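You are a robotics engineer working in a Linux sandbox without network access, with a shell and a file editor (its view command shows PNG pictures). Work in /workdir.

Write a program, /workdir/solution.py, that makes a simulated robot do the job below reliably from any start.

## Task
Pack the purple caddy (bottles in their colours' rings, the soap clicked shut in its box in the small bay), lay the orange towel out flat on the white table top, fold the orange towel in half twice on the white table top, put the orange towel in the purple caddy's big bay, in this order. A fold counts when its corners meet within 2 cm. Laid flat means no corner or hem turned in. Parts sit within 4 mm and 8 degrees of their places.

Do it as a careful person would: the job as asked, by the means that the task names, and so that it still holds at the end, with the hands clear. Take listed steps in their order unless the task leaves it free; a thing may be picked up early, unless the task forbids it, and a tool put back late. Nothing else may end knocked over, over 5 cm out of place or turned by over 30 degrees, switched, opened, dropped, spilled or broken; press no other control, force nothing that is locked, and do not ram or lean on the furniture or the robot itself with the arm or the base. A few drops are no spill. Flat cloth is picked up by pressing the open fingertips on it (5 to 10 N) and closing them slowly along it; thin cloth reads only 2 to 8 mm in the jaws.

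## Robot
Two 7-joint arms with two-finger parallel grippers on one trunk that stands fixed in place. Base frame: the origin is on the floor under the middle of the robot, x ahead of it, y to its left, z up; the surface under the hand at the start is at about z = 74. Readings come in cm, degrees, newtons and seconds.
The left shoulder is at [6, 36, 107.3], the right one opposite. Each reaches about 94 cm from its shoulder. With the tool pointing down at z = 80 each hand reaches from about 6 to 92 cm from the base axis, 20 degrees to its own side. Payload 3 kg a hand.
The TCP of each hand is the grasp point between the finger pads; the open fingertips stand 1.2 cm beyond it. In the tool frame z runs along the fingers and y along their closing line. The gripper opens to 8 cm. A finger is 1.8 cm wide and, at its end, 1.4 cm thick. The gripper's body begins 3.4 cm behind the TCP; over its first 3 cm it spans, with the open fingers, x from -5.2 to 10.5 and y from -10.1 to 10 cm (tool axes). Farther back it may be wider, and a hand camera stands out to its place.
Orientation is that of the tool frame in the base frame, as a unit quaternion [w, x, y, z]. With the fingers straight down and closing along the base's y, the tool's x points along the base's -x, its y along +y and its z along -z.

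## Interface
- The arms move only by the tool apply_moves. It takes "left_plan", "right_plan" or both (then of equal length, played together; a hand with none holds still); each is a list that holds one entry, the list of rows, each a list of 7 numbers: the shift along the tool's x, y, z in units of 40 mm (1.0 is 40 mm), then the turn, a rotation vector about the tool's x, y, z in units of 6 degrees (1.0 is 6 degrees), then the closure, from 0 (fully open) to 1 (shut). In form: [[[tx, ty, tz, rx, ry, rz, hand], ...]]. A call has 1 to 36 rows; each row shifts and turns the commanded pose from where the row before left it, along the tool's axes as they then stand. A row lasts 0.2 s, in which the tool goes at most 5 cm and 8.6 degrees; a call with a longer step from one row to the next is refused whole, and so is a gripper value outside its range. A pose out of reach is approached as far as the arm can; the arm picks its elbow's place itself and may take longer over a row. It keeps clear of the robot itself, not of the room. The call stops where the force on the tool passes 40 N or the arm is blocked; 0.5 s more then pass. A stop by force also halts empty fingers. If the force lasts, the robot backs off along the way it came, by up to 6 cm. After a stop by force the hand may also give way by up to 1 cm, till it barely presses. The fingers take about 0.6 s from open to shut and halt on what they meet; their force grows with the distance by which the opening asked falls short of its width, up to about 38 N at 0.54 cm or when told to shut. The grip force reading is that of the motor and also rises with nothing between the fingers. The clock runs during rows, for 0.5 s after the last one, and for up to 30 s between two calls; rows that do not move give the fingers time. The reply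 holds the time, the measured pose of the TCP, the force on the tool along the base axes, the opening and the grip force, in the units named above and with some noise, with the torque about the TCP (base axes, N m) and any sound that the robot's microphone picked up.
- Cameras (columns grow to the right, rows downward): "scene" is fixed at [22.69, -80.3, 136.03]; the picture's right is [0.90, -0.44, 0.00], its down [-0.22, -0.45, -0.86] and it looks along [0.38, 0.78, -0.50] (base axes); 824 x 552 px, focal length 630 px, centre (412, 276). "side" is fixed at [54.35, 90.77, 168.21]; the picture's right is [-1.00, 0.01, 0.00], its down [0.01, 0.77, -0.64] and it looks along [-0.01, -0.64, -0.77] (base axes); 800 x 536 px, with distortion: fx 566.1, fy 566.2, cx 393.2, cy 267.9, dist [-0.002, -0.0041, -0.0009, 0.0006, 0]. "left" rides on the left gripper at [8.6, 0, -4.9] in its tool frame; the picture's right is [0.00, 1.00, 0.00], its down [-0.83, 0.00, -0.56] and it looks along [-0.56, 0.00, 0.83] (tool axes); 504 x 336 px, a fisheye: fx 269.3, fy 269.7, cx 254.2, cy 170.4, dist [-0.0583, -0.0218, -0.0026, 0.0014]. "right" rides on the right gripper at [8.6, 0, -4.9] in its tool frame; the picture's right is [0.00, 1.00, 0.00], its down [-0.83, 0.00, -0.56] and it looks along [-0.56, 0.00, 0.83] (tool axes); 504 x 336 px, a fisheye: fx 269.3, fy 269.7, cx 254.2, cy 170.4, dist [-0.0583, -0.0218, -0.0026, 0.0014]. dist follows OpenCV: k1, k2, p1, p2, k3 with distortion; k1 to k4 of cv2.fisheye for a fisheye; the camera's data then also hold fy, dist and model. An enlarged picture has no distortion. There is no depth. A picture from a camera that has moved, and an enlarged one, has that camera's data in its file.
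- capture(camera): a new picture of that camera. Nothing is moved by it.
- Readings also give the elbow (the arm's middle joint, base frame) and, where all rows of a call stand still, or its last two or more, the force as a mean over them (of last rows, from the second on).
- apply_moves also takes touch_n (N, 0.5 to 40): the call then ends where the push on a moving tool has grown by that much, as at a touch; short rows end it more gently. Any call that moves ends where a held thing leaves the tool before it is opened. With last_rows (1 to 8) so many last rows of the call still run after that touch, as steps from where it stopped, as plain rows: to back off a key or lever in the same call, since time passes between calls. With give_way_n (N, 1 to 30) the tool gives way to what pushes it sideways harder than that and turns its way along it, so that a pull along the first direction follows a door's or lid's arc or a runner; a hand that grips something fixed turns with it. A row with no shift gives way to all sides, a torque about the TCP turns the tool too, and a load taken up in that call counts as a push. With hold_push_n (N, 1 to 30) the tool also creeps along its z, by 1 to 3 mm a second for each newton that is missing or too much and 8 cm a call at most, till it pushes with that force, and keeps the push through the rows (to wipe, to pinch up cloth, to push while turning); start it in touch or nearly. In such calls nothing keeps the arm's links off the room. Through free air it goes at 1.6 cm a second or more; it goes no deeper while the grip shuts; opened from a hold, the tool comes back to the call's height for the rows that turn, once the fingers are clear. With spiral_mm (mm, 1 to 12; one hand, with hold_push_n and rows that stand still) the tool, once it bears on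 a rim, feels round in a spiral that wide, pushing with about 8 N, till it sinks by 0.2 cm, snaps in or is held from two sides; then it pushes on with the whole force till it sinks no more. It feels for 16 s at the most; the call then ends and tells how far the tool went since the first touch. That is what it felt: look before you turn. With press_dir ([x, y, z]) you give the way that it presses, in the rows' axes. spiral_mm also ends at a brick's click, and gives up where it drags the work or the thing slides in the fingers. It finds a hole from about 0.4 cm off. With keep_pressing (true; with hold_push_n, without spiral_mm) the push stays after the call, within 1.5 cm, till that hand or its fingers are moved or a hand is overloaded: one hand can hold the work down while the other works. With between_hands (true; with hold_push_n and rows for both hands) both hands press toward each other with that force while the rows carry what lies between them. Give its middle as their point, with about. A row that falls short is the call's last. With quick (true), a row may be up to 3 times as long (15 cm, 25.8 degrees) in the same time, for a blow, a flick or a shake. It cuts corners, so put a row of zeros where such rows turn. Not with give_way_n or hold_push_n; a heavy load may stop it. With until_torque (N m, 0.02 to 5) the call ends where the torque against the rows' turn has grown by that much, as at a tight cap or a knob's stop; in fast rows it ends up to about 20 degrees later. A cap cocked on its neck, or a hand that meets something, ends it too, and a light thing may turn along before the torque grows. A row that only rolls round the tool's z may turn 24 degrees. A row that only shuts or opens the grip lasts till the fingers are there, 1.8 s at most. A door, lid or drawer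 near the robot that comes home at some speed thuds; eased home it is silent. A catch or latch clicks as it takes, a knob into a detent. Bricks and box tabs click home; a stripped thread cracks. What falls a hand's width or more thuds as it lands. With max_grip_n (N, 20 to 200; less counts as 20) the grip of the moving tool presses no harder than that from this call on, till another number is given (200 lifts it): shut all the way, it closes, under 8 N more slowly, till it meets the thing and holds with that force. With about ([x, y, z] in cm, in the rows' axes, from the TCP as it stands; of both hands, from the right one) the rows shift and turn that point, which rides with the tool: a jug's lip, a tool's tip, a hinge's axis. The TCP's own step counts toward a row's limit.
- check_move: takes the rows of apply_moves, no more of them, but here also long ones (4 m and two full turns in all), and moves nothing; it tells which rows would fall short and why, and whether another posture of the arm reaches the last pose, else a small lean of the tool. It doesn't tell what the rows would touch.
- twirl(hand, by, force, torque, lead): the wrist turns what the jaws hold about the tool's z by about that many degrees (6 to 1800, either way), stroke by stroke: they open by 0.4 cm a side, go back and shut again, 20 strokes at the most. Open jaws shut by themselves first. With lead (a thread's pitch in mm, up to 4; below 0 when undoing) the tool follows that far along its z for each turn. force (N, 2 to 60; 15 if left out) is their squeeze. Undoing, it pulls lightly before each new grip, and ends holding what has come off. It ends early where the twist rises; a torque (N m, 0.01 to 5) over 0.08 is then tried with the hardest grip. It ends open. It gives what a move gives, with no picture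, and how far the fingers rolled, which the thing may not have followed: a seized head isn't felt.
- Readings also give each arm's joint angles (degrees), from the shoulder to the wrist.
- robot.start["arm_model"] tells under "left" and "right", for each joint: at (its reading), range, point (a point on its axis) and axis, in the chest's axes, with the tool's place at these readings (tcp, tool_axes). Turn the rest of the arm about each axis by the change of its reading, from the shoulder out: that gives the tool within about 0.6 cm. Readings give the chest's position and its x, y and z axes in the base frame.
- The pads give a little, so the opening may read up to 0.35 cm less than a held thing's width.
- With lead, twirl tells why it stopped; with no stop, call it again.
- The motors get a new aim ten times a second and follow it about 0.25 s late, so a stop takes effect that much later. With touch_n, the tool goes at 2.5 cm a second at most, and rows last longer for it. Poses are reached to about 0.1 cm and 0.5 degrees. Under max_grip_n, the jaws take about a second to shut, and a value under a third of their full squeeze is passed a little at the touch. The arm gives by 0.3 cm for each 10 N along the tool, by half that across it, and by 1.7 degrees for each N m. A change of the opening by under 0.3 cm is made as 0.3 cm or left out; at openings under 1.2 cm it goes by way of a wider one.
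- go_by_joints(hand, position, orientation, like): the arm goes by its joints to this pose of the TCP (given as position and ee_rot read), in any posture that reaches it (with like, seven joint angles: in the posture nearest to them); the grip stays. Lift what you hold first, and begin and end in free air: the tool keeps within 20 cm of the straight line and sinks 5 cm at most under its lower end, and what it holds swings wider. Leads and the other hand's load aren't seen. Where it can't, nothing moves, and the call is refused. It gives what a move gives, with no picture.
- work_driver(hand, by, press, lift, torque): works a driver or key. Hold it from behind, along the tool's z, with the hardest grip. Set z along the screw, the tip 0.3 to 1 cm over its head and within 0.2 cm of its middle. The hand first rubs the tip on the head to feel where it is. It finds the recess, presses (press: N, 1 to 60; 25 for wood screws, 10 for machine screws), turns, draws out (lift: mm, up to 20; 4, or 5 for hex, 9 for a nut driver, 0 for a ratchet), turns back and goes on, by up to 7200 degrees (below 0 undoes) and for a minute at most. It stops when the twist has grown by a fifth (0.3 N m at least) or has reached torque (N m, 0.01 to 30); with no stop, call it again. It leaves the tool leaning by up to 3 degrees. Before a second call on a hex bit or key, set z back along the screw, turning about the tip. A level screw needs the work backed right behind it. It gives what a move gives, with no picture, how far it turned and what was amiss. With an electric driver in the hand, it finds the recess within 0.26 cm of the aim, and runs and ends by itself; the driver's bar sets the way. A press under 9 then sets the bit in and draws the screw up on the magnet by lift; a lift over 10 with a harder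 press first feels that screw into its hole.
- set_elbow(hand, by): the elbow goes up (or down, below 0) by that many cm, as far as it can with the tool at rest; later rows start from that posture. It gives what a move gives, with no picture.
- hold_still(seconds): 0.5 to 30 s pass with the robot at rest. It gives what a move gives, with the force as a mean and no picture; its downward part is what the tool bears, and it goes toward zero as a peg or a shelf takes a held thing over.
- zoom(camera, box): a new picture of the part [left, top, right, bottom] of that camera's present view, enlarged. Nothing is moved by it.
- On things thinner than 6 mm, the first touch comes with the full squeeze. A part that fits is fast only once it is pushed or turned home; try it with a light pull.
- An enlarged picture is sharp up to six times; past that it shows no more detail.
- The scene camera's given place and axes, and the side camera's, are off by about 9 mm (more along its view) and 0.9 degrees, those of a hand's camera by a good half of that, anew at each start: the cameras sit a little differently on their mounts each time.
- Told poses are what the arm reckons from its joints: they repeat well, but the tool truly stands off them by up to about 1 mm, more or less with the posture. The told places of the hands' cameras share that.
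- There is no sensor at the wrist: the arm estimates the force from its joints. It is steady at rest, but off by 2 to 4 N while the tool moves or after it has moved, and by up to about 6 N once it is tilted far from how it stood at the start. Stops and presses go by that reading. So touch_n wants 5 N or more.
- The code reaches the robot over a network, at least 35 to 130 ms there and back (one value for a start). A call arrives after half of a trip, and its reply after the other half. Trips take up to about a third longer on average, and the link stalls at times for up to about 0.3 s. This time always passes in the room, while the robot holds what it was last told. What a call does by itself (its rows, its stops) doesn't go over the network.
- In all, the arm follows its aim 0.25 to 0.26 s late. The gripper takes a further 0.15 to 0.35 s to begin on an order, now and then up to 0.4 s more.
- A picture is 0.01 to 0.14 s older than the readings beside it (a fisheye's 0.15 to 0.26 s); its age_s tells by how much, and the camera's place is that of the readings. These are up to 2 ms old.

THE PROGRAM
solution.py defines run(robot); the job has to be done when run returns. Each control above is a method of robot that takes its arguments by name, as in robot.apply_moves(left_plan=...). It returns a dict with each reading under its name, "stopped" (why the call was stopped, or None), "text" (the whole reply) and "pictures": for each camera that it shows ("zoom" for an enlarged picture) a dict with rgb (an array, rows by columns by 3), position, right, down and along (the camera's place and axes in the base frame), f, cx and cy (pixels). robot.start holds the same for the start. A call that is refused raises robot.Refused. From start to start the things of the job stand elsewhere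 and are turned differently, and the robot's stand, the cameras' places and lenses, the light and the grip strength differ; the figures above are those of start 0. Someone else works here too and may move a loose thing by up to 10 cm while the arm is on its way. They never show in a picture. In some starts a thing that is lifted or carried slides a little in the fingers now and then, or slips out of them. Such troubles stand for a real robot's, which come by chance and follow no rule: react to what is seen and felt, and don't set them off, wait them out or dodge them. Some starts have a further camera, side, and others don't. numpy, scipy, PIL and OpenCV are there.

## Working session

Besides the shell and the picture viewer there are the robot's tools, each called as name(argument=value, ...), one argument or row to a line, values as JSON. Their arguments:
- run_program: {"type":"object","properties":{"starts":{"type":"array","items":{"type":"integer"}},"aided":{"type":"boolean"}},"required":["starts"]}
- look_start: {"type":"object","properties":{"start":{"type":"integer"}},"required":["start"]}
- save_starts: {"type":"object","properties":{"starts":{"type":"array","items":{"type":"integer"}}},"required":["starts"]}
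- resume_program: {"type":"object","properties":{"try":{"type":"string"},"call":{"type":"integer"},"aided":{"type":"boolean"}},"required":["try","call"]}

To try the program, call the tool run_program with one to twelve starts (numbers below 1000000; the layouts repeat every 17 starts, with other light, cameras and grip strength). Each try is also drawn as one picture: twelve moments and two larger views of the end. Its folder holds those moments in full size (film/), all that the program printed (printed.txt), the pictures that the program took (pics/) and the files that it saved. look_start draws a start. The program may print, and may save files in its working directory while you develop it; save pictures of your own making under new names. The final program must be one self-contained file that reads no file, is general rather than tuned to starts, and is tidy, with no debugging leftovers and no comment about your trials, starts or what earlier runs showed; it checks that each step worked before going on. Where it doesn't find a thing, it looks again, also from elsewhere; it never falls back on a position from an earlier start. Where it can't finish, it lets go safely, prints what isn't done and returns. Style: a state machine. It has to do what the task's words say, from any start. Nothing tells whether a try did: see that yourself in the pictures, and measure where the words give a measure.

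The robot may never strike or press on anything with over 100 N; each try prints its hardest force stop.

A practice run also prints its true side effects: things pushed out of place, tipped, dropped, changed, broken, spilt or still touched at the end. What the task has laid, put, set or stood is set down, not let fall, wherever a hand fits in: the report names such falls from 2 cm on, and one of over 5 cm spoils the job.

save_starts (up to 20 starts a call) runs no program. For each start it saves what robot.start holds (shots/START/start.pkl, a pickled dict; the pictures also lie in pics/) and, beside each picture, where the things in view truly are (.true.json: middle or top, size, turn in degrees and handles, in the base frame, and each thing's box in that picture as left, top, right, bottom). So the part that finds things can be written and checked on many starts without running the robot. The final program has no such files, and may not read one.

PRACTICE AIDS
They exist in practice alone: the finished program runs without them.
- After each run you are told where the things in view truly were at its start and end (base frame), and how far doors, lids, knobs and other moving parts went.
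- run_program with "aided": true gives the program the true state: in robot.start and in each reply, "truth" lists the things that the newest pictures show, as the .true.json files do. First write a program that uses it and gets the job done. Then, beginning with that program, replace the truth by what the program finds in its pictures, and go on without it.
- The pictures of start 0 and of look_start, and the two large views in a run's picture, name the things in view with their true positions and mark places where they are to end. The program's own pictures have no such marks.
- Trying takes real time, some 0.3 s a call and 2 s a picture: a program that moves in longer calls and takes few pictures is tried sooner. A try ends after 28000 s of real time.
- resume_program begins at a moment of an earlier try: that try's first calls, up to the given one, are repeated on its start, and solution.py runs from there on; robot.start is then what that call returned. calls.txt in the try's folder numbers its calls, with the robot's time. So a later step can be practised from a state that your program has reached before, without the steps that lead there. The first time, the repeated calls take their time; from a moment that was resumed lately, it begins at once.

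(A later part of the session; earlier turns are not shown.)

```bash
cd /workdir; cat dev/core.py dev/cloth.py
```

```text
"""Pack the caddy, then spread, fold and stow the towel.

Lengths are in cm and angles in degrees, in the robot's base frame.
"""
from dataclasses import dataclass, field, replace
from enum import Enum, auto

import cv2
import numpy as np
from scipy import ndimage
from scipy.optimize import least_squares
from scipy.spatial.transform import Rotation

HANDS = ("left", "right")
SIDE = {"left": 1.0, "right": -1.0}
OTHER = {"left": "right", "right": "left"}
SHOULDER = {h: np.array([6.0, 36.0 * SIDE[h], 107.3]) for h in HANDS}
TABLE_Z = 74.0
TIP = 1.2                    # the fingertips stand this far beyond the TCP
FULL_OPENING = 8.0
UP = np.array([0.0, 0.0, 1.0])
FINGERS_DOWN = np.diag([-1.0, 1.0, -1.0])


class Setback(Exception):
    """A step did not work; the state machine looks again and goes on from there."""


# ---------------------------------------------------------------- geometry

def unit(v):
    v = np.asarray(v, float)
    return v / max(np.linalg.norm(v), 1e-9)


def norm(v):
    return float(np.linalg.norm(v))


def heading(v):
    return float(np.degrees(np.arctan2(v[1], v[0])))


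def direction(angle):
    return np.array([np.cos(np.radians(angle)), np.sin(np.radians(angle))])


def wrap(angle, period=360.0):
    return (angle + period / 2) % period - period / 2


def at(xy, z):
    return np.array([xy[0], xy[1], z], float)


def turn(rotvec):
    return Rotation.from_rotvec(np.asarray(rotvec, float), degrees=True).as_matrix()


def turn_z(angle):
    return turn([0.0, 0.0, angle])


@dataclass(frozen=True)
class Pose:
    """A tool pose: place, turn about the vertical, and the way the fingertips lean."""
    p: np.ndarray
    yaw: float = 0.0
    lean: np.ndarray = field(default_factory=lambda: np.zeros(2))

    @property
    def R(self):
        return turn([self.lean[1], -self.lean[0], 0.0]) @ turn_z(self.yaw) @ FINGERS_DOWN

    @staticmethod
    def of(p, R):
        z = R[:, 2]
        lean = unit(z[:2]) * np.degrees(np.arctan2(norm(z[:2]), -z[2]))
        level = turn([lean[1], -lean[0], 0.0]).T @ R
        return Pose(np.array(p, float), heading(-level[:, 0]), lean)

    def moved(self, shift):
        return replace(self, p=self.p + shift)

    def raised(self, height):
        return self.moved(UP * height)

    def at_height(self, z):
        return replace(self, p=at(self.p, z))

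    def spun(self, angle):
        return Pose(self.p, self.yaw + angle, turn_z(angle)[:2, :2] @ self.lean)

    def toward(self, other, s):
        return Pose(self.p + s * (other.p - self.p), self.yaw + s * (other.yaw - self.yaw),
                    self.lean + s * (other.lean - self.lean))


def wrist_roll(hand, pose):
    """The tool's turn, counted from the middle of the last joint's range."""
    middle = heading(pose.p - 20.7 * pose.R[:, 2] - SHOULDER[hand]) - 45.0 * SIDE[hand]
    return wrap(pose.yaw - middle), middle


def unwound(hand, pose):
    roll, middle = wrist_roll(hand, pose)
    return replace(pose, yaw=middle + roll)


def reach_margin(hand, pose):
    """How easily the arm takes this pose, in cm; below zero it does not."""
    z = pose.R[:, 2]
    back = SHOULDER[hand] - (pose.p - 20.7 * z)
    along = back @ z
    span = np.hypot(norm(back - along * z) - 8.8, along)
    across_trunk = -SIDE[hand] * heading(-back)
    return min(70.5 - span, (span - 14.0) / 3.0, (68.0 - across_trunk) / 2.0, (160.0 - abs(wrist_roll(hand, pose)[0])) / 3.0)


def leaned_out(hand, p, yaw, least=2.0):
    """A pose at p for carrying cloth: fingers down, or leaned away from the shoulder to get there."""
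    away = unit((np.asarray(p) - SHOULDER[hand])[:2])
    poses = [Pose(np.array(p, float), yaw, away * angle) for angle in range(0, 50, 5)]
    return next((q for q in poses if reach_margin(hand, q) >= least), poses[-1])


# ------------------------------------------------------------------- robot

class Arm:
    """The joints of one arm, after the model that the robot gives of itself."""

    def __init__(self, hand, model, chest):
        self.hand, self.rest, self.limits = hand, np.array(model["at"]), np.array(model["range"])
        self.axes = np.array([unit(axis) for axis in model["axis"]])
        self.points = np.array(model["point"] + [model["tcp"]]) + chest
        self.tool = Rotation.from_matrix(np.array(model["tool_axes"]).T).as_matrix()

    def forward(self, joints):
        """The tool's place and axes, and their rates with the joints."""
        R, axes, points = np.eye(3), [], [self.points[0]]
        turns = turn(self.axes * (joints - self.rest)[:, None])
        for axis, step, link in zip(self.axes, turns, np.diff(self.points, axis=0)):
            axes.append(R @ axis)
            R = R @ step
            points.append(points[-1] + R @ link)
        rates = np.cross(axes, points[-1] - np.array(points[:-1]))
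        return points[-1], R @ self.tool, np.hstack([rates / 30.0, axes]).T

    def posture(self, pose):
        """Joint angles for this pose with the elbow up and the arm as little twisted as can be."""
        pose, side = unwound(self.hand, pose), SIDE[self.hand]
        azimuth = heading(pose.p - 20.7 * pose.R[:, 2] - SHOULDER[self.hand])
        joints = np.array([-side * azimuth, 20.0, 0.0, 110.0, 0.0, 50.0, side * (pose.yaw - azimuth)])
        twist = np.diag([0.0, 0.0, 0.01, 0.0, 0.01, 0.0, 0.0])
        for _ in range(25):
            p, R, rates = self.forward(joints)
            error = np.r_[(pose.p - p) / 30.0, Rotation.from_matrix(pose.R @ R.T).as_rotvec()]
            change = np.linalg.lstsq(np.vstack([rates, twist, 0.02 * np.eye(7)]),
                                     np.r_[error, -twist @ np.radians(joints), np.zeros(7)], rcond=None)[0]
            joints = joints + np.degrees(change) * min(1.0, 0.4 / max(abs(change).max(), 1e-9))
        return joints


class Rig:
    """The two arms, driven by poses instead of rows."""

    def __init__(self, robot):
        self.robot = robot
        self.state = dict(robot.start)
        self.opening = {h: FULL_OPENING if self.width(h) > 1.5 else 0.0 for h in HANDS}
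        self.aim = {h: self.pose(h) for h in HANDS}
        self.sounds = ""
        self.mounts = {h: np.zeros(6) for h in HANDS}
        self.arms = {h: Arm(h, robot.start["arm_model"][h], robot.start["chest position"]) for h in HANDS}

    def pose(self, hand):
        w, x, y, z = self.state[hand + "_ee_rot"]
        R = Rotation.from_quat([x, y, z, w]).as_matrix()
        return unwound(hand, Pose.of(self.state[hand + "_position"], R))

    def width(self, hand):
        return self.state[hand + "_gripper_width"]

    def joints(self, hand):
        return np.array(self.state[hand + "_joint angles"])

    def force(self, hand):
        return np.array(self.state[hand + "_force"])

    def note(self, reply):
        self.state.update(reply)
        self.sounds += " ".join(line for line in reply["text"].lower().splitlines() if line.startswith("heard"))
        return reply

    def row(self, hand, a, b):
        Ra = a.R
        spin = Rotation.from_matrix(Ra.T @ b.R).as_rotvec(degrees=True)
        closure = max(0.0, 1.0 - self.opening[hand] / FULL_OPENING)
        return [float(v) for v in (*(Ra.T @ (b.p - a.p) / 4.0), *(spin / 6.0), closure)]

    def play(self, plans, **options):
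        """Runs the rows; returns why they stopped early, or None."""
        for first in range(0, len(next(iter(plans.values()))), 36):
            rows = {h + "_plan": [plan[first:first + 36]] for h, plan in plans.items()}
            reply = self.note(self.robot.apply_moves(**rows, **options))
            if reply["stopped"]:
                return reply["stopped"]
        return None

    def move(self, paths, step=4.5, **options):
        """Leads each hand through its poses, all hands in step."""
        paths = {h: [unwound(h, q) for q in (path if isinstance(path, list) else [path])]
                 for h, path in paths.items()}
        now = {h: self.aim[h] for h in paths}
        plans = {h: [] for h in paths}
        for k in range(len(next(iter(paths.values())))):
            count = max(max(norm(path[k].p - now[h].p) / step,
                            np.hypot(path[k].yaw - now[h].yaw, norm(path[k].lean - now[h].lean)) / 8.0)
                        for h, path in paths.items())
            count = max(1, int(np.ceil(count)))
            for h, path in paths.items():
                line = [now[h].toward(path[k], i / count) for i in range(count + 1)]
                plans[h] += [self.row(h, a, b) for a, b in zip(line, line[1:])]
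                now[h] = path[k]
        stopped = self.play(plans, **options)
        for h in paths:
            reached = self.pose(h)
            arrived = not stopped and norm(reached.p - now[h].p) < 0.6
            self.aim[h] = now[h] if arrived and "hold_push_n" not in options else reached
        return stopped

    def go(self, paths, step=4.5, **options):
        """A move through free air that has to arrive."""
        goals = {h: path[-1] if isinstance(path, list) else path for h, path in paths.items()}
        for attempt in (paths, goals):
            stopped = self.move(attempt, step, **options)
            if stopped or all(norm(self.pose(h).p - goal.p) < 1.0 for h, goal in goals.items()):
                break
        for h, goal in goals.items():
            if stopped or norm(self.pose(h).p - goal.p) > 1.5:
                raise Setback(f"the {h} hand did not get to {np.round(goal.p, 1)}: {stopped}")

    def untwist(self, hand, tolerance=20.0):
        """Brings the arm, which winds up on its ways, back to its plain posture. Only in free air."""
        pose = self.aim[hand]
        plain = self.arms[hand].posture(pose)
        if abs(plain - self.joints(hand)).max() > tolerance:
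            x, y, z, w = Rotation.from_matrix(pose.R).as_quat()
            try:
                self.note(self.robot.go_by_joints(hand=hand, position=pose.p.tolist(),
                                                  orientation=[w, x, y, z], like=plain.tolist()))
            except self.robot.Refused as refusal:
                print(f"the {hand} arm keeps its posture: {refusal}")

    def settle(self, hand, goal):
        """Takes out what is left between the tool and its goal."""
        for _ in range(2):
            error = goal.p - self.pose(hand).p
            if norm(error) < 0.04:
                break
            self.move({hand: replace(goal, p=self.aim[hand].p + error)})

    def grip(self, openings, rows=1, **options):
        """Drives the jaws to these openings, spread over so many rows."""
        plans = {}
        for h, opening in openings.items():
            steps = np.linspace(self.opening[h] if opening < self.opening[h] else self.width(h),
                                opening, rows + 1)[1:].clip(0.0, FULL_OPENING)
            plans[h] = [[0.0] * 6 + [float(1.0 - w / FULL_OPENING)] for w in steps]
            self.opening[h] = opening
        self.play(plans, **options)

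    def wait(self, seconds):
        self.note(self.robot.hold_still(seconds=seconds))

    def look(self, hand):
        """A picture from this hand's camera, taken once the arm has come to rest."""
        self.wait(0.5)
        picture = self.note(self.robot.capture(camera=hand))["pictures"][hand]
        return View(picture, self.mounts[hand], self.width(hand))


# ------------------------------------------------------------ seeing cloth

TOWEL_LENGTH, TOWEL_WIDTH = 45.7, 27.7
CLOTH_Z = TABLE_Z + 0.4


@dataclass(frozen=True, eq=False)
class Tip:
    """A point of the towel's outline. `fill` is the cloth's share of a circle round it: a quarter at a flat corner."""
    p: np.ndarray
    inward: np.ndarray
    fill: float

    @property
    def flat(self):
        return 0.21 < self.fill < 0.34


@dataclass(frozen=True, eq=False)
class Sheet:
    """Cloth that lies as a rectangle, or nearly. Its corners go round from near right by far right to near left."""
    corners: np.ndarray

    @property
    def centre(self):
        return self.corners.mean(axis=0)

    @property
    def ahead(self):
        return unit(self.corners[1] + self.corners[2] - 2.0 * self.centre)

    @property
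    def left(self):
        return direction(heading(self.ahead) + 90.0)

    @property
    def sides(self):
        """The lengths of the right, far, left and near side."""
        return np.linalg.norm(np.roll(self.corners, -1, axis=0) - self.corners, axis=1)

    def near(self, hand):
        return self.corners[3 if hand == "left" else 0]

    def far(self, hand):
        return self.corners[2 if hand == "left" else 1]


class Cloth:
    """The towel as one view shows it from above, taken to lie at height z."""

    def __init__(self, view, low, high, z=CLOTH_Z):
        self.chart = chart = Chart(view, low - 3.0, high + 3.0, 0.2, UP * z)
        parts = chart.parts(chart.mask("orange", 0.3), 5.0, 15.0) + [np.zeros_like(chart.seen)]
        on_table = ((chart.xy > low + 0.5) & (chart.xy < high - 0.5)).all(axis=2)
        self.orange = parts[0]
        both = self.orange | self.cream(on_table & chart.seen)
        self.mask = ndimage.binary_fill_holes(~chart.grown(~chart.grown(both, 0.7), 0.7))
        self.border = chart.border(self.mask) if self.mask.any() else np.zeros((0, 2))
        self.share = self.mask.sum() * chart.cell ** 2 / (TOWEL_LENGTH * TOWEL_WIDTH)
        self.whole = not (chart.grown(self.mask, 1.0) & ~chart.seen).any()

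    def cream(self, table):
        """The stripes beside the orange: they are a little warmer in colour than the table near them."""
        chart, orange = self.chart, self.orange
        red, _, blue = cv2.split(cv2.GaussianBlur(chart.rgb, (0, 0), 0.2 / chart.cell))
        warmth = (red - blue) / (red + blue + 1.0)
        beside = chart.grown(orange, 2.5)
        bare = (table & ~beside & (chart.saturation < 0.18)).astype(np.float32)
        total, weight = (cv2.GaussianBlur(image, (0, 0), 2.0 / chart.cell) for image in (warmth * bare, bare))
        cream = table & beside & ~orange & (warmth - total / (weight + 1e-4) > 0.033)
        return chart.grown(~chart.grown(~cream, 0.45), 0.45)

    def slant(self):
        """How the stripes on top run: near 1 from near right to far left, near -1 from near left to far right."""
        inner = ~self.chart.grown(~self.mask, 1.2)
        dx, dy = (change[inner] for change in np.gradient(cv2.GaussianBlur(self.orange.astype(np.float32), (0, 0), 2.0)))
        return float(-2.0 * (dx @ dy) / (dx @ dx + dy @ dy + 1e-6))

    def tips(self):
        """The points that stick out, the sharpest first."""
        chart, found = self.chart, []
        disc = chart.disc(4.0).astype(np.float32)
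        fills = cv2.filter2D((self.mask | ~chart.seen).astype(np.float32), -1, disc / disc.sum())[chart.cells(self.border)]
        inside = chart.xy[self.mask]
        for k in np.argsort(fills):
            p = self.border[k]
            if fills[k] < 0.41 and all(norm(p - tip.p) > 5.0 for tip in found):
                near = inside[np.linalg.norm(inside - p, axis=1) < 5.0]
                found.append(Tip(p, unit(near.mean(axis=0) - p), float(fills[k])))
        return found

    def corner(self, guess, outwards, reach=7.0):
        """Where the two hems meet that face these ways near the guess; None if they don't both show."""
        points = self.border[~self.chart.grown(~self.chart.seen, 0.6)[self.chart.cells(self.border)]]
        offsets = (points - guess) @ np.transpose(outwards)
        hems = [offsets[(offsets[:, 1 - k] > -reach) & (offsets[:, 1 - k] < -1.5) & (offsets[:, k] > offsets[:, 1 - k])
                        & (offsets[:, k] < reach), k] for k in (0, 1)]
        if min(len(hem) for hem in hems) < 8:
            return None
        return guess + np.array([np.median(hem) + self.chart.cell / 2 for hem in hems]) @ outwards

    def sheet(self):
        """The four-cornered shape round the towel."""
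        *_, angle = cv2.minAreaRect(self.border.astype(np.float32))
        axes = np.array([direction(wrap(angle, 90.0) + quarter) for quarter in (0.0, 90.0)])
        corners = []
        for signs in ((-1, -1), (1, -1), (1, 1), (-1, 1)):
            outwards = axes * np.array(signs)[:, None]
            corner = self.border[np.argmax(self.border @ outwards.sum(axis=0))]
            for _ in range(2):
                found = self.corner(corner, outwards)
                corner = corner if found is None else found
            corners.append(corner)
        return Sheet(np.array(corners))

    def gap(self, point):
        """How far this point is from the towel's outline."""
        return float(np.linalg.norm(self.border - point, axis=1).min(initial=np.inf))

    def lies_as(self, width, length, short, over, blunt):
        """Whether the towel fills a rectangle of this size: its sides no more than so much short or over,
        and no corner more than so much blunt."""
        sheet = self.sheet()
        excess = sheet.sides - [width, length, width, length]
        return (self.whole and (excess > -np.array(short * 2)).all() and (excess < over * 2).all()
                and max(self.gap(corner) for corner in sheet.corners) < blunt)
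```

```bash
cd /workdir; cat dev/job.py dev/packing.py dev/dbg.py
```

```text
# -------------------------------------------------------- the state machine

class State(Enum):
    """Each state has its method in Job, which does the step, checks it and returns the next state."""
    LOOK_ROUND = auto()
    PACK_BOTTLE = auto()
    PACK_SOAP = auto()
    PUT_LID_ON = auto()
    CLICK_LID = auto()
    PACK_BOX = auto()
    CHECK_CADDY = auto()
    REVIEW_TABLE = auto()
    JUDGE_TOWEL = auto()
    RETRIEVE = auto()
    SPREAD = auto()
    SMOOTH = auto()
    FOLD = auto()
    STOW = auto()
    CHECK_BAY = auto()
    REGAIN_TOWEL = auto()
    GIVE_UP = auto()
    LET_GO = auto()
    END = auto()


MOST_SETBACKS, MOST_STEPS = 20, 140
MOST_SETBACKS, MOST_STEPS = 12, 60  # DBG
BOX_TOLERANCES = (0.28, 0.35, 0.45)          # for the first setting down of the soap box, the second, and later ones


class Job:
    def __init__(self, robot):
        self.rig, self.world = Rig(robot), World()
        self.hands = Hands(self.rig, self.world)
        self.survey = Survey(self.rig, self.world, self.hands)
        self.packing = Packing(self.rig, self.world, self.hands)
        self.fingers = Fingers(self.rig, self.world, self.hands)
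        self.spreading = Spreading(self.rig, self.world, self.fingers)
        self.folding = Folding(self.rig, self.world, self.fingers)
        self.surveyed = self.clicked = self.packed = self.flat = self.stowed = False
        self.box_tries = self.smoothings = self.folds = self.misses = 0
        self.cloth = None             # the towel as it was last judged

    def run(self, state=State.LOOK_ROUND):
        steps = setbacks = 0
        while state is not State.END:
            if (steps > MOST_STEPS or setbacks > MOST_SETBACKS) and state is not State.LET_GO:
                state = State.GIVE_UP
            steps += 1
            log('STATE', state.name, self.rig.state['time_s'])  # DBG
            try:
                state = getattr(self, state.name.lower())()
            except Exception as setback:        # whatever it was, the hands must not be left as they are
                print(f"{state.name}: {setback}")
                st(self.rig, 'SETBACK ' + repr(setback))  # DBG
                if not isinstance(setback, Setback): log('SETBACK', __import__('traceback').format_exc())  # DBG
                setbacks += 1
                state = self.after_setback(state)
        self.report()

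    def after_setback(self, state):
        if state in (State.GIVE_UP, State.LET_GO):
            return State.LET_GO if state is State.GIVE_UP else State.END
        if not self.packed:
            return State.REVIEW_TABLE if self.surveyed else State.LOOK_ROUND
        return State.REGAIN_TOWEL

    def look_round(self):
        self.survey.first_look()
        self.surveyed = True
        return self.next_to_pack()

    def next_to_pack(self):
        loose = self.world.loose
        steps = ((State.PACK_BOTTLE, any(bottle.name in loose for bottle in BOTTLES)), (State.PACK_SOAP, SOAP.name in loose),
                 (State.PUT_LID_ON, LID.name in loose), (State.CLICK_LID, not self.clicked), (State.PACK_BOX, BOX.name in loose))
        return next((state for state, due in steps if due), State.CHECK_CADDY)

    def pack_bottle(self):
        self.packing.bottle(next(bottle for bottle in BOTTLES if bottle.name in self.world.loose))
        return self.next_to_pack()

    def pack_soap(self):
        self.packing.soap()
        return self.next_to_pack()

    def put_lid_on(self):
        self.packing.lid()
        return self.next_to_pack()

    def click_lid(self):
        self.packing.click()
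        self.clicked = True
        return self.next_to_pack()

    def pack_box(self):
        self.packing.box()
        self.box_tries += 1
        return State.CHECK_CADDY

    def check_caddy(self):
        tolerance = BOX_TOLERANCES[min(self.box_tries, len(BOX_TOLERANCES)) - 1]
        self.packing.check(self.survey.inspect_caddy(), tolerance)
        if self.world.loose:
            return self.next_to_pack()
        self.packed, self.world.towel = True, []
        log('PACKED')  # DBG
        _pickle.dump((self.rig.mounts, self.world.low, self.world.high, self.world.caddy.p, self.world.caddy.yaw, self.world.rings), open('world.pkl', 'wb'))  # DBG
        return State.JUDGE_TOWEL

    def review_table(self):
        for hand in HANDS:
            self.hands.let_go(hand)
        self.survey.review()
        return self.next_to_pack()

    def judge_towel(self):
        """Looks at how the towel lies, which is the check of the step before, and goes on from there."""
        cloth = self.cloth = self.fingers.overview(CLOTH_Z + 0.5 * self.folds)
        on_table = not self.folding.on_caddy(cloth)
        if on_table and self.folds == 2 and cloth.lies_as(TOWEL_WIDTH / 2, TOWEL_LENGTH / 2, [1.5, 2.0], [1.8, 1.6], 2.5):
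            return State.STOW
        if on_table and self.folds == 1 and cloth.lies_as(TOWEL_WIDTH / 2, TOWEL_LENGTH, [1.5, 2.0], [1.3, 2.3], 2.5):
            return State.FOLD
        self.folds = 0
        self.flat = (self.smoothings > 0 and cloth.share > 0.95
                     and cloth.lies_as(TOWEL_WIDTH, TOWEL_LENGTH, [1.2, 1.2], [2.0, 2.0], 1.3))
        if self.flat:
            return State.FOLD
        if cloth.share > 0.75 and cloth.lies_as(TOWEL_WIDTH, TOWEL_LENGTH, [8.0, 8.0], [3.0, 3.0], 3.0) and self.smoothings < 3:
            return State.SMOOTH
        self.smoothings = 0
        return State.SPREAD if on_table else State.RETRIEVE

    def retrieve(self):
        self.folding.retrieve()
        return State.JUDGE_TOWEL

    def spread(self):
        if self.fingers.holding:
            self.spreading.step()
        else:
            self.spreading.begin(self.cloth)
        self.misses = 0
        return State.SPREAD if self.fingers.holding else State.JUDGE_TOWEL

    def smooth(self):
        self.smoothings += 1
        self.spreading.smooth(self.cloth.sheet())
        return State.JUDGE_TOWEL

    def fold(self):
        (self.folding.second if self.folds else self.folding.first)(self.cloth.sheet())
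        self.folds += 1
        return State.JUDGE_TOWEL

    def stow(self):
        self.folding.stow(self.cloth.sheet())
        return State.CHECK_BAY

    def check_bay(self):
        self.folding.check_stowed()
        self.stowed = True
        return State.END

    def regain_towel(self):
        """The spreading gets a second go with any grip that is left; a towel that was being folded or carried is set down."""
        fingers = self.fingers
        self.misses += 1
        fingers.forget_lost()
        if fingers.holding and self.flat:
            fingers.release(list(fingers.holding))
        elif fingers.holding and self.misses > 1:
            self.spreading.abandon()
        return State.SPREAD if fingers.holding else State.JUDGE_TOWEL

    def give_up(self):
        if self.packed:
            self.fingers.forget_lost()
        if self.fingers.holding:
            self.fingers.set_down()
        for hand in HANDS:
            self.hands.let_go(hand)
        return State.END

    def let_go(self):
        """What could not be brought to a better place is set down where the hands are."""
        full = self.fingers.holding + list(self.hands.loads)
        if full:
            self.fingers.release(full)
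        return State.END

    def report(self):
        steps = {"packing the caddy": self.packed, "laying the towel flat": self.flat,
                 "folding it twice": self.folds == 2, "putting it in the big bay": self.stowed}
        undone = [step for step, done in steps.items() if not done]
        print("Not done: " + ", ".join(undone) + "." if undone else "The job is done.")


def run(robot):
    Job(robot).run()


# ------------------------------------------------------------------ packing

# The lid fits too closely to be set straight down. It goes on corner first and draws the box into line as it levels.
# Each stage: where that corner is, along, across and above its seat, and how much higher the next corners are.
LID_CORNER = np.array([4.1, 2.5, 0.0])
LID_STAGES = ((0.3, 0.3, 1.3, 1.0), (0.3, 0.3, 0.0, 1.0), (0.3, 0.3, 0.0, 1.0), (0.05, 0.05, 0.0, 0.95), (0.0, 0.0, 0.05, 0.6),
              (-0.4, 0.0, 0.05, 0.55), (-0.4, -0.4, 0.05, 0.55), (-0.6, -0.4, 0.05, 0.45), (-0.6, -0.7, 0.05, 0.4),
              (-0.8, -0.7, 0.05, 0.3), (-0.8, -0.95, 0.05, 0.2), (-0.9, -1.05, 0.1, 0.0))


class Packing:
    """The steps that fill the caddy."""

    def __init__(self, rig, world, hands):
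        self.rig, self.world, self.hands = rig, world, hands
        self.lid_turn = 0.0           # which corner of the lid goes first

    def plan_for(self, thing):
        world = self.world
        plan = world.transfer(thing, world.goal(thing))
        if plan is None:
            box_blocked = thing.name in (SOAP.name, LID.name) and world.can_take(thing)
            self.hands.drag(world.loose[BOX.name] if box_blocked else thing)
            raise Setback(f"there was no room to move the {thing.name}")
        return plan

    def fetch(self, name):
        """Gets a loose thing into a hand that can put it in its place, by way of stops on the table where needed.
        Returns that hand and its pose at the place."""
        world, hands = self.world, self.hands
        for _ in range(5):
            plan = hands.take(name, self.plan_for)
            if norm(plan.goal.p - world.goal(plan.goal).p) < 0.1:
                return plan.hand, plan.put
            hands.lower(plan.hand, plan.put, 6.0)
            world.loose[name] = hands.release(plan.hand)
        raise Setback(f"the {name} does not get nearer to its place")

    def lookouts(self, hand, pose, lead):
        """Poses beside this one from which the load's place shows; first those within reach, over the table and over low ground."""
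        world, load = self.world, self.hands.loads[hand]
        ahead, aside = (at(unit(pose.R[:2, k]), 0.0) for k in (0, 1))
        shifts = [-lead * ahead] + [side * (load.thing.size[1] + 2.0) * aside - 0.5 * lead * ahead for side in (-1, 1)]
        obstacles = world.obstacles()

        def drawbacks(hover):
            inside = min((hover.p[:2] - world.low).min(), (world.high - hover.p[:2]).min())
            return (reach_margin(hand, hover.raised(5.0)) < 0.5, inside < 4.5,
                    max(obstacles.ground(load.at(hover).hull, 1.5).max(), TABLE_Z + 5.0))
        return sorted((pose.moved(shift) for shift in shifts), key=drawbacks)

    def sight_place(self, hand, pose, lead, find):
        """Hovers beside the load's place and has `find` note where that is now; returns the pose there."""
        hands, load = self.hands, self.hands.loads[hand]
        for choice, margin in ((0, 1.8), (1, 1.8), (0, 6.0)):
            hands.carry(hand, self.lookouts(hand, pose, lead)[choice], margin)
            before = self.world.goal(load.thing)
            if find(self.rig.look(hand), load.at(self.rig.pose(hand))):
                goal = self.world.goal(load.thing)
                pose = load.pose_for(goal, pose)
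                if norm(goal.p - before.p) < 1.0:
                    return pose
        raise Setback(f"the place for the {load.thing.name} is not where it was")

    def find_ring(self, view, bottle):
        world = self.world
        top = world.goal(bottle).p + UP * RING_HEIGHT
        found, shown = ring_at(view, bottle.colour, top, 1.0)
        log('   ring', found - top, shown)  # DBG
        if shown > 0.4:
            world.caddy = world.caddy.nudged(np.r_[found - top, np.zeros(3)])
            report(self.rig, world.caddy, 'by ring')  # DBG
        return shown > 0.4

    def find_box(self, view, load=None):
        found = self.world.follow(view, BOX.name, 12.0, load)
        report(self.rig, found, 'as target')  # DBG
        return found is not None

    def insert(self, hand, pose, lift=0.0):
        """Lowers the load into its place and lets go of it there."""
        name = self.hands.loads[hand].thing.name
        high = self.hands.lower(hand, pose)
        log('   stays high by', high)  # DBG
        if high > 1.4:
            raise Setback(f"the {name} does not go into its place")
        self.rig.go({hand: self.rig.aim[hand].raised(lift)})
        self.world.loose[name] = self.hands.release(hand)

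    def confirm(self, thing, view, tolerance):
        if self.world.off_place(thing, [view]) > tolerance:
            raise Setback(f"the {thing.name} is not in its place")

    def arrived(self, name):
        thing = self.world.loose[name]
        return thing.R[2, 2] > 0.99 and norm(thing.p - self.world.goal(thing).p) < 0.7

    def bottle(self, bottle):
        world = self.world
        if not self.arrived(bottle.name):
            hand, pose = self.fetch(bottle.name)
            self.insert(hand, self.sight_place(hand, pose, 4.8, self.find_ring))
            self.confirm(bottle, self.rig.look(hand), 1.3)
        del world.loose[bottle.name]
        world.packed[bottle.name] = bottle

    def soap(self):
        world = self.world
        if not self.arrived(SOAP.name):
            hand, pose = self.fetch(SOAP.name)
            self.insert(hand, self.sight_place(hand, pose, 3.0, self.find_box), 0.15)
            view = self.rig.look(hand)
            self.find_box(view)
            self.confirm(SOAP, view, 0.8)
        del world.loose[SOAP.name]
        world.loose[BOX.name] = replace(world.loose[BOX.name], cap=FILLED_BOX.cap)

    def lid(self):
        rig, world, hands = self.rig, self.world, self.hands
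        hand, pose = self.fetch(LID.name)
        pose = self.sight_place(hand, pose, 3.0, self.find_box)
        hands.carry(hand, pose)
        self.lid_turn += 180.0
        seat, load = world.goal(LID).nudged(np.r_[np.zeros(5), self.lid_turn]), hands.loads[hand]
        path = []
        for *shift, rise in LID_STAGES:
            R = seat.R @ turn(np.degrees([-rise / 2 / LID_CORNER[1], rise / 2 / LID_CORNER[0], 0.0]))
            path.append(load.pose_for(replace(seat, p=seat.place(LID_CORNER + shift) - R @ LID_CORNER, R=R), pose))
        rig.go({hand: path[0]})
        rig.settle(hand, path[0])
        rig.sounds = ""
        stopped = rig.move({hand: path[1:]}, 0.17, touch_n=16.0) or not rig.move({hand: rig.aim[hand].raised(-0.9)}, 0.2, touch_n=6.0)
        high = rig.pose(hand).p[2] - pose.p[2]
        st(rig, f'hooked, high {high:.2f}', [hand])  # DBG
        hands.check_grip(hand, LID.size[1], LID.name)
        if stopped or abs(high) > 0.22:
            raise Setback("the lid does not go down on the box")
        lid = hands.release(hand)
        world.loose[BOX.name] = SHUT_BOX.standing(at(lid.p, TABLE_Z), lid.yaw)

    def click(self):
        """Presses on the lid till it is heard to snap."""
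        rig, world, hands = self.rig, self.world, self.hands
        for force in (26.0, 35.0):
            box = world.loose[BOX.name]
            hand, top = hands.poke(box)
            if world.follow(rig.look(hand), BOX.name, 12.0) is None or norm(world.loose[BOX.name].p - box.p) > 1.0:
                raise Setback("the soap box is not where it was")
            rig.opening[hand] = 1.0
            rig.go({hand: [top.raised(4.0), top.raised(1.2)]}, 2.0)
            rig.move({hand: top.raised(-1.9)}, 0.2, touch_n=force)
            st(rig, 'pressed', [hand])  # DBG
            rig.go({hand: top.raised(6.0)})
            rig.opening[hand] = FULL_OPENING
            if "snap" in rig.sounds or "click" in rig.sounds:
                return
        raise Setback("the lid was not heard to click")

    def box(self):
        self.insert(*self.fetch(BOX.name))
        box = self.world.loose[BOX.name]
        self.world.loose[BOX.name] = replace(BOX_IN_BAY, p=box.p, R=box.R)

    def check(self, views, tolerance):
        """Notes which things sit in their places in the caddy, and the others as loose."""
        world = self.world
        offs = {bottle: world.off_place(bottle, views, 2) for bottle in BOTTLES}
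        offs[BOX_IN_BAY] = world.off_place(BOX_IN_BAY, views)
        log('   true box', true_of(self.rig, BOX.name) and true_of(self.rig, BOX.name)['centre'], 'goal', world.goal(BOX).p)  # DBG
        for thing, off in offs.items():
            if off < tolerance:
                world.loose.pop(thing.name, None)
                world.packed[thing.name] = thing
            elif world.packed.pop(thing.name, None) is not None:
                world.loose[thing.name] = world.goal(thing)
        strays = [thing.name for thing, off in offs.items() if off > 1.5]
        if strays:
            raise Setback("not in its place in the caddy: " + ", ".join(strays))

# ---- development helpers
import time as _time, pickle as _pickle
_T0 = _time.time()
def log(*a):
    print('[%4.0f]' % (_time.time() - _T0), *[_r(x) for x in a], flush=True, file=_LOG)
_LOG = open('log.txt', 'a') if __name__ != 'lib' else None
def _r(x):
    if isinstance(x, np.ndarray): return np.round(x, 2).tolist()
    if isinstance(x, (list, tuple)): return [_r(y) for y in x]
    return round(float(x), 2) if isinstance(x, (float, np.floating)) else x
def truth(rig, cam='scene'):
    r = rig.robot.capture(camera=cam)
    return {t['name']: t for t in r.get('truth', [])}
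def st(rig, tag, hands=HANDS):
    log(tag, rig.state['time_s'], *[f"{h[0]} {rig.state[h+'_position']} F{rig.state[h+'_force']} w{rig.width(h)} J{np.round(rig.state[h+'_joint angles']).astype(int).tolist()}" for h in hands], rig.sounds, rig.state.get('stopped') and rig.state['stopped'][:90])
_NAMES = {'red bottle': 'rinse bottle', 'green bottle': 'shampoo bottle', 'soap': 'soap bar', 'soap box': 'soap box', 'lid': 'soap box lid', 'caddy': 'bath caddy'}
def true_of(rig, name):
    return {t['name']: t for t in rig.state.get('truth') or []}.get(_NAMES.get(name, name))
def report(rig, thing, tag):
    t = thing and true_of(rig, thing.name)
    if not t: return
    c = thing.place(UP * t['size'][2] / 2)
    log('   error', thing.name, tag, c - t['centre'], 'yaw', 0. if thing.round else wrap(thing.yaw - t['yaw'] - 90 * (thing.name == 'caddy'), 180.), 'true tilt', t.get('tilt'), 'at', t['centre'])
_SHOWN = [0]
def show(rig, cloths, tag):
    t = true_of(rig, 'orange towel')
    ims = []
    for c in cloths:
        ch = c.chart
        im = (ch.rgb * 1.1).clip(0, 255).astype(np.uint8) // np.where(ch.seen, 1, 2).astype(np.uint8)[..., None]
        im = np.ascontiguousarray(im)
        cv2.drawContours(im, cv2.findContours(c.mask.astype(np.uint8), cv2.RETR_LIST, 1)[0], -1, (0, 0, 0), 1)
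        px = lambda xy: tuple(int(v) for v in ((np.asarray(xy) - ch.low) / ch.cell)[::-1])
        for tip in c.tips(): cv2.line(im, px(tip.p), px(tip.p + 4 * tip.inward), (0, 0, 255), 2)
        for k, p in enumerate(t['own_corners'] if t else []):
            cv2.circle(im, px(ch.cast(np.array([p], float))[0]), 5, [(255, 0, 0), (0, 200, 0), (0, 160, 255), (255, 0, 255)][k], 2)
        ims.append(im[::-1, ::-1])
    _SHOWN[0] += 1
    cv2.imwrite('t%02d_%s.png' % (_SHOWN[0], tag), np.hstack(ims)[..., ::-1])
    if tag == 'over':
        c = list(cloths)[0]; s = c.sheet()
        log('  cloth', _SHOWN[0], 'share', c.share, 'whole', c.whole, 'sides', s.sides, 'gaps', [c.gap(p) for p in s.corners], 'corners', s.corners,
            'TRUE', t and (t.get('lies_open'), t['top_z'], t['own_corners']))
def true_corners(rig, tag):
    t = true_of(rig, 'orange towel')
    if t: log('   TRUE', tag, t['own_corners'], t.get('lies_open'), t['top_z'])
```

```bash
cd /workdir; cat dev/hands.py dev/world.py; cat build.sh
```

```text
# --------------------------------------------------------------- the hands

GATE = {h: Pose(np.array([30.0, 48.0 * SIDE[h], 110.0]), 10.0 * SIDE[h]) for h in HANDS}
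PARK = {h: Pose(np.array([18.0, 70.0 * SIDE[h], 110.0]), 30.0 * SIDE[h]) for h in HANDS}
FREE_Z = 93.0                 # an empty hand passes over everything at this height


class Hands:
    """Moves over the table, and taking and setting down rigid things."""

    def __init__(self, rig, world):
        self.rig, self.world = rig, world
        self.loads = {}               # hand: the thing that it holds

    def over_table(self, pose):
        """The nearest pose in which the hand can turn without passing the table's left edge."""
        return replace(pose, p=np.minimum(pose.p, [np.inf, self.world.high[1] - 9.0, np.inf]))

    def route(self, hand, goal):
        """Up, round and down to the goal."""
        start = self.rig.aim[hand]
        across = arc(hand, self.over_table(start), self.over_table(goal), 8)
        return [pose.at_height(max(pose.p[2], FREE_Z)) for pose in [start] + across + [goal]] + [goal]

    def travel(self, hand, goal):
        rig = self.rig
        if self.parked(hand):
            rig.go({hand: GATE[hand]})
        if abs(rig.arms[hand].posture(rig.aim[hand]) - rig.joints(hand)).max() > 60.0:
            rig.go({hand: self.route(hand, self.home(hand))})
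            rig.untwist(hand)
        rig.go({hand: self.route(hand, goal)})

    def home(self, hand):
        """A pose high over the table's near side in which the arm is at ease."""
        y = np.clip(self.rig.aim[hand].p[1], *sorted((SIDE[hand] * 5.0, SIDE[hand] * 45.0)))
        return Pose(np.array([45.0, min(y, self.world.high[1] - 18.0), 106.0]))

    def parked(self, hand):
        return norm(self.rig.aim[hand].p - PARK[hand].p) < 10.0

    def park(self, hand):
        if not self.parked(hand):
            self.travel(hand, GATE[hand])
            self.rig.go({hand: PARK[hand]})

    def take_turn(self, hand):
        self.park(OTHER[hand])

    def take(self, name, plan_for):
        """Grips the thing, following it if it has been moved; returns the transfer that it was taken for."""
        rig, world = self.rig, self.world
        for _ in range(5):
            thing = world.loose[name]
            plan = plan_for(thing)
            hand, load = plan.hand, Load.of(thing, plan.take)
            log('take', name, hand, 'score', plan.score, plan.take.p, plan.take.yaw, plan.take.lean, '->', plan.put.p, plan.put.yaw, plan.put.lean)  # DBG
            self.take_turn(hand)
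            rig.opening[hand] = FULL_OPENING
            self.travel(hand, plan.take.at_height(max(thing.hull[:, 2].max() + 6.5, 86.0)))
            found = world.follow(rig.look(hand), name, 12.0)
            report(rig, found, 'before the grip')  # DBG
            if found is None:
                raise Setback(f"the {name} is not where it was")
            in_place = norm(found.centre - thing.centre) < 1.0 and (thing.round or abs(wrap(found.yaw - thing.yaw, 180.0)) < 10.0)
            if in_place and self.grasp(hand, found, load.pose_for(found, plan.take)):
                self.loads[hand] = load
                del world.loose[name]
                return plan
            self.let_go(hand)
        raise Setback(f"the {name} does not let itself be taken")

    def grasp(self, hand, thing, pose):
        """Feels the open fingers down round the thing and shuts them; tells whether they hold it."""
        rig, width = self.rig, grip_width(thing, pose)
        rig.opening[hand] = width + PLAY_TO_TAKE
        rig.go({hand: pose.at_height(thing.hull[:, 2].max() + TIP + 1.0)})
        if rig.move({hand: pose}, 0.5, touch_n=8.0):
            st(rig, 'MISS met something', [hand])  # DBG
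            return False
        rig.settle(hand, pose)
        rig.grip({hand: 0.0})
        st(rig, 'gripped' if abs(rig.width(hand) - width) < 0.4 else 'MISS', [hand])  # DBG
        return abs(rig.width(hand) - width) < 0.4

    def check_grip(self, hand, width, name):
        if abs(self.rig.width(hand) - width) > 0.4:
            raise Setback(f"the jaws read {self.rig.width(hand):.1f} cm, not {width:.1f}, round the {name}")

    def carry(self, hand, goal, margin=1.8):
        """Lifts the load clear of all that is on its way and brings it to hover over the goal."""
        rig, load, width = self.rig, self.loads[hand], self.rig.width(hand)
        start, goal = rig.aim[hand], unwound(hand, goal)
        spin = goal.yaw - start.yaw
        ends = [self.over_table(pose) if abs(spin) > 15.0 else pose for pose in (start, goal)]
        way = self.world.low_way(hand, load.thing, ends[0].p[:2], ends[1].p[:2])
        shares = np.linspace(0.0, 1.0, max(len(way), 2 + int(abs(spin) / 7.0)))
        way = np.array([np.interp(shares, np.linspace(0.0, 1.0, len(way)), column) for column in way.T]).T
        poses = [start] + [replace(start.spun(s * spin), p=at(xy, start.p[2])) for s, xy in zip(shares, way)] + [goal]
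        poses = [start] + [a.toward(b, s) for a, b in zip(poses, poses[1:])
                           for s in np.linspace(0.0, 1.0, 2 + int(norm(b.p[:2] - a.p[:2]) / 3.0 + norm(b.lean - a.lean) / 8.0))[1:]]
        obstacles = self.world.obstacles()
        clouds = [np.vstack([hand_points(pose, width), load.at(pose).hull]) for pose in poses]
        height = margin + max(pose.p[2] + (obstacles.ground(cloud, 1.5) - cloud[:, 2]).max() for pose, cloud in zip(poses, clouds))
        log('   carry', len(poses), 'height', height - start.p[2])  # DBG
        rig.go({hand: [pose.at_height(height) for pose in poses]}, 2.5)
        self.check_grip(hand, width, load.thing.name)

    def lower(self, hand, pose, force=8.0, margin=1.8):
        """Carries the load over its place and feels it down; returns by how much it stayed too high."""
        rig, width = self.rig, self.rig.width(hand)
        self.carry(hand, pose, margin)
        rig.settle(hand, pose.at_height(rig.aim[hand].p[2]))
        for _ in range(3):
            rig.move({hand: rig.aim[hand].at_height(pose.p[2] - 0.4)}, 0.3, touch_n=force)
            st(rig, 'lowered', [hand])  # DBG
            if rig.pose(hand).p[2] - pose.p[2] < 0.9:
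                break
        self.check_grip(hand, width, self.loads[hand].thing.name)
        return rig.pose(hand).p[2] - pose.p[2]

    def release(self, hand):
        """Opens the fingers and draws them up; returns the thing where it was left."""
        rig = self.rig
        thing = self.loads.pop(hand).at(rig.pose(hand))
        rig.grip({hand: max(grip_width(thing, rig.pose(hand)), rig.width(hand)) + PLAY_TO_LEAVE})
        rig.go({hand: rig.aim[hand].at_height(max(thing.hull[:, 2].max() + 6.5, 86.0))}, 3.0)
        rig.opening[hand] = FULL_OPENING
        return thing

    def let_go(self, hand):
        """Sets down what the hand may still hold, on a free spot, and leaves the hand open and clear."""
        rig, world = self.rig, self.world
        if hand in self.loads:
            load = self.loads[hand]
            thing = load.at(rig.aim[hand])
            if rig.width(hand) > 1.5:
                spot = world.free_spots(thing, thing.centre)[0]
                pose = load.pose_for(thing.on_table(), rig.aim[hand]) if thing.R[2, 2] > 0.8 else rig.aim[hand]
                pose = pose.moved(at(spot - thing.centre, TABLE_Z - load.at(pose).hull[:, 2].min()))
                self.lower(hand, pose, 6.0, 3.0)
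            world.loose[thing.name] = self.release(hand)
        elif rig.aim[hand].p[2] < FREE_Z:
            rig.grip({hand: rig.width(hand) + 1.0})
            rig.go({hand: rig.aim[hand].at_height(FREE_Z)}, 3.0)
        rig.opening[hand] = FULL_OPENING

    def poke(self, thing):
        """Brings a hand over the thing; returns it and its pose with the fingertips on the thing's top."""
        obstacles, top = self.world.obstacles(thing.name), at(thing.centre, thing.hull[:, 2].max() + TIP)

        def ease(option):
            hand, pose = option
            room = min(reach_margin(hand, pose.raised(6.0)), obstacles.clearance(hand_points(pose, 1.0)), 1.5)
            return room - 0.5 * self.parked(hand) - 0.001 * abs(wrap(pose.yaw - self.rig.aim[hand].yaw))
        hand, pose = max(((hand, leaned_out(hand, top, thing.yaw + spin)) for hand in HANDS
                          for spin in np.arange(0.0, 360.0, 45.0)), key=lambda option: ease(option) - 0.1 * norm(option[1].lean))
        self.take_turn(hand)
        if norm(self.rig.aim[hand].p - pose.p) > 8.0 or abs(wrap(pose.yaw - self.rig.aim[hand].yaw)) > 10.0:
            self.travel(hand, pose.raised(6.0))
        return hand, pose

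    def drag(self, thing):
        """Draws a thing that is hemmed in toward free room, with the fingertips pressed on its top."""
        rig = self.rig
        pull = 5.0 * unit(at(self.world.free_spots(thing, (thing.centre + HANDY) / 2)[0] - thing.centre, 0.0))
        hand, pose = self.poke(thing)
        rig.opening[hand] = 1.0
        rig.go({hand: [pose.raised(5.0), pose.raised(2.0)]}, 1.0)
        if rig.move({hand: pose.raised(-2.0)}, 0.3, touch_n=6.0):
            rig.move({hand: [rig.aim[hand].raised(-0.1), rig.aim[hand].moved(pull - 0.1 * UP)]}, 0.4, touch_n=15.0)


# --------------------------------------------------------------- the table

HANDY = np.array([48.0, 0.0, TABLE_Z])       # both hands reach this part of the table with ease


class World:
    """Where the table and the things on it were last seen."""

    def __init__(self):
        self.low, self.high = np.array([15.0, -90.0]), np.array([115.0, 90.0])
        self.caddy = None
        self.rings = {}               # colour: place in the caddy
        self.loose = {}               # name: thing that is not in its place yet
        self.packed = {}              # name: thing that is in the caddy
        self.towel = []               # clouds of points round the towel

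    def goal(self, thing):
        """The thing as it is to stand in the end."""
        if thing.round:
            return thing.standing(self.caddy.place(self.rings[thing.colour]), 0.0)
        if thing.name == BOX.name:
            return thing.standing(self.caddy.place(SMALL_BAY), self.caddy.yaw + 90.0)
        box = self.loose[BOX.name]
        return thing.standing(box.place(UP * (SOAP_SEAT if thing.name == SOAP.name else LID_SEAT)), box.yaw)

    def things(self, *but):
        every = list(self.loose.values()) + [self.goal(thing) for thing in self.packed.values()]
        return [thing for thing in every if thing.name not in but]

    def lookalikes(self, thing):
        """What else has this thing's colour and is not right under or over it."""
        rings = [Thing("ring", colour, RING, p=self.caddy.place(place)) for colour, place in self.rings.items()]
        return [other for other in self.things(thing.name) + rings
                if other.colour == thing.colour and norm((other.centre - thing.centre)[:2]) > 2.0]

    def obstacles(self, *but):
        clouds = [self.caddy.place(part) for part in CADDY_PARTS]
        for thing in self.things(*but):
            clouds += [thing.points] if thing.cap is None else [thing.points, thing.place(thing.cap)]
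        return Obstacles(clouds + self.towel, self.high[1])

    def grid(self, cell):
        """Places all over the table, and how far each is from its edge."""
        x, y = (np.arange(low + cell, high - cell, cell) for low, high in zip(self.low, self.high))
        places = lattice(x, y).reshape(len(x), len(y), 2)
        return places, np.minimum(places - self.low, self.high - places).min(axis=2)

    def free_spots(self, thing, near):
        """Places on the table with room round them, those close to `near` first."""
        places, inside = self.grid(3.0)
        spots = places[inside > 7.0]
        gaps = self.obstacles(thing.name).beside(spots).min(axis=1).clip(max=10.0)
        cost = np.linalg.norm(spots - near[:2], axis=1) - 3.0 * gaps
        return [at(spots[k], TABLE_Z) for k in np.argsort(cost) if gaps[k] > thing.size[0] / 2 + 2.0]

    def low_way(self, hand, thing, start, end):
        """A way for a carried thing that keeps off the table's edge and goes round what it would have to pass over."""
        places, inside = self.grid(2.0)
        ground = self.obstacles().ground(places.reshape(-1, 2), thing.size[0] / 2 + 2.5).reshape(inside.shape)
        spokes = places - SHOULDER[hand][:2]
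        radius, across = np.linalg.norm(spokes, axis=2), -SIDE[hand] * np.degrees(np.arctan2(spokes[..., 1], spokes[..., 0]))
        strain = np.maximum.reduce([radius - 74.0, 29.0 - radius, across - 64.0, 0.0 * radius])
        return cheapest_way(places, 0.8 * (ground - TABLE_Z) + 0.3 * (8.0 - inside).clip(0.0) + 3.0 * strain, start, end)

    def transfer(self, thing, goal):
        """The next step toward the goal: all the way, or to a stop from where a hand can go on. None if there is none."""
        if not thing.upright:
            return self.righting(thing)
        into_box = thing.name in (SOAP.name, LID.name)
        round_thing, round_goal = self.obstacles(thing.name), self.obstacles(thing.name, BOX.name * into_box)
        direct = best_transfer(thing, goal, round_thing, round_goal, PITCHES[:5])
        if direct is not None and direct.score > 0.5:
            return direct
        options = [] if direct is None else [(direct.score + 1.0, direct)]
        for spot in self.free_spots(thing, HANDY)[:24:2]:
            for yaw in (0.0,) if thing.round else (0.0, 90.0, 45.0, 135.0):
                stop = thing.standing(spot, yaw)
                second = best_transfer(stop, goal, round_thing, round_goal, PITCHES[:3])
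                first = second and best_transfer(thing, stop, round_thing, round_thing)
                if first and norm(spot - thing.p) + abs(wrap(yaw - thing.yaw, 180.0)) * (not thing.round) > 5.0:
                    options.append((min(first.score, second.score) + 0.1 * (first.score + second.score), first))
            if options and max(score for score, _ in options) > 3.0:
                break
        return max(options, key=lambda option: option[0])[1] if options else None

    def can_take(self, thing):
        obstacles = self.obstacles(thing.name)
        return any(best_hold(hand, thing, pitch, PLAY_TO_TAKE, obstacles)[0] > 0.0
                   for hand in HANDS for pitch in (0.0, -20.0, 20.0))

    def righting(self, thing):
        """The step that stands a fallen thing up, or that first lays a bottle where there is room for that."""
        obstacles = self.obstacles(thing.name)
        spots = self.free_spots(thing, (thing.centre + 2.0 * HANDY) / 3.0)[:120:4]
        stops = [(thing.standing(spot, thing.yaw), RIGHTING_PITCHES) for spot in spots]
        if thing.round:
            stops += [(thing.lying(spot + UP * thing.size[0] / 2, yaw), (-90.0, 90.0))
                      for spot in spots[:6] for yaw in (180.0, 90.0, -90.0)]
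        ways = (best_transfer(thing, stop, obstacles, obstacles, pitches) for stop, pitches in stops)
        return next((way for way in ways if way is not None and way.score > 0.5), None)

    def follow(self, view, name, reach, load=None):
        """Looks for a loose thing within reach of its last place and notes the new one; None if it is not seen."""
        thing = self.loose[name]
        hiders = self.lookalikes(thing) + ([load] if load else [])
        allowed = 0.27 if thing.p[2] > TABLE_Z + 0.3 else 0.17          # its colour shines on the walls of a bay
        for span in sorted({2.0, reach}):
            for outline in outlines(view, thing, span, hiders)[:2]:
                found, misfit = fitted(thing, [outline])
                if norm(found.p - thing.p) > 1.0 or misfit > 0.08:
                    found, misfit = min((found, misfit), fitted_any_way_round(found, [outline]), key=lambda fit: fit[1])
                log('   follow', name, 'whole', outline.whole, 'misfit', misfit, 'moved', found.p - thing.p)  # DBG
                if misfit < allowed and outline.whole > (0.3 if norm(found.p - thing.p) < 1.0 else 0.9):
                    self.loose[name] = found
                    return found
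        return None

    def off_place(self, thing, views, witnesses=1):
        """How far the thing is from its goal, where so many views have to show it. A ring leaves no play."""
        goal = self.goal(thing)
        log('   shown', thing.name, [shown_share(view, goal) for view in views])  # DBG
        if np.mean(sorted(shown_share(view, goal) for view in views)[-witnesses:]) < 0.72:
            return np.inf
        if thing.round:
            return 0.0
        seen = [outline for view in views for outline in outlines(view, goal, 2.0, self.lookalikes(goal))[:1]]
        found, misfit = fitted(goal, seen) if seen else (goal, np.inf)
        log('   placed', thing.name, [len(o.normals) for o in seen], misfit, found.p - goal.p, wrap(found.yaw - goal.yaw))  # DBG
        return np.inf if misfit > 0.25 or abs(wrap(found.yaw - goal.yaw, 180.0)) > 6.0 else norm(found.p - goal.p)
#!/bin/bash
# usage: build.sh part...   (development build with logging)
cd /workdir; f=""; for p in "$@"; do f="$f dev/$p.py"; done
cat $f > solution.py && python3 -m py_compile solution.py && wc -l solution.py
```

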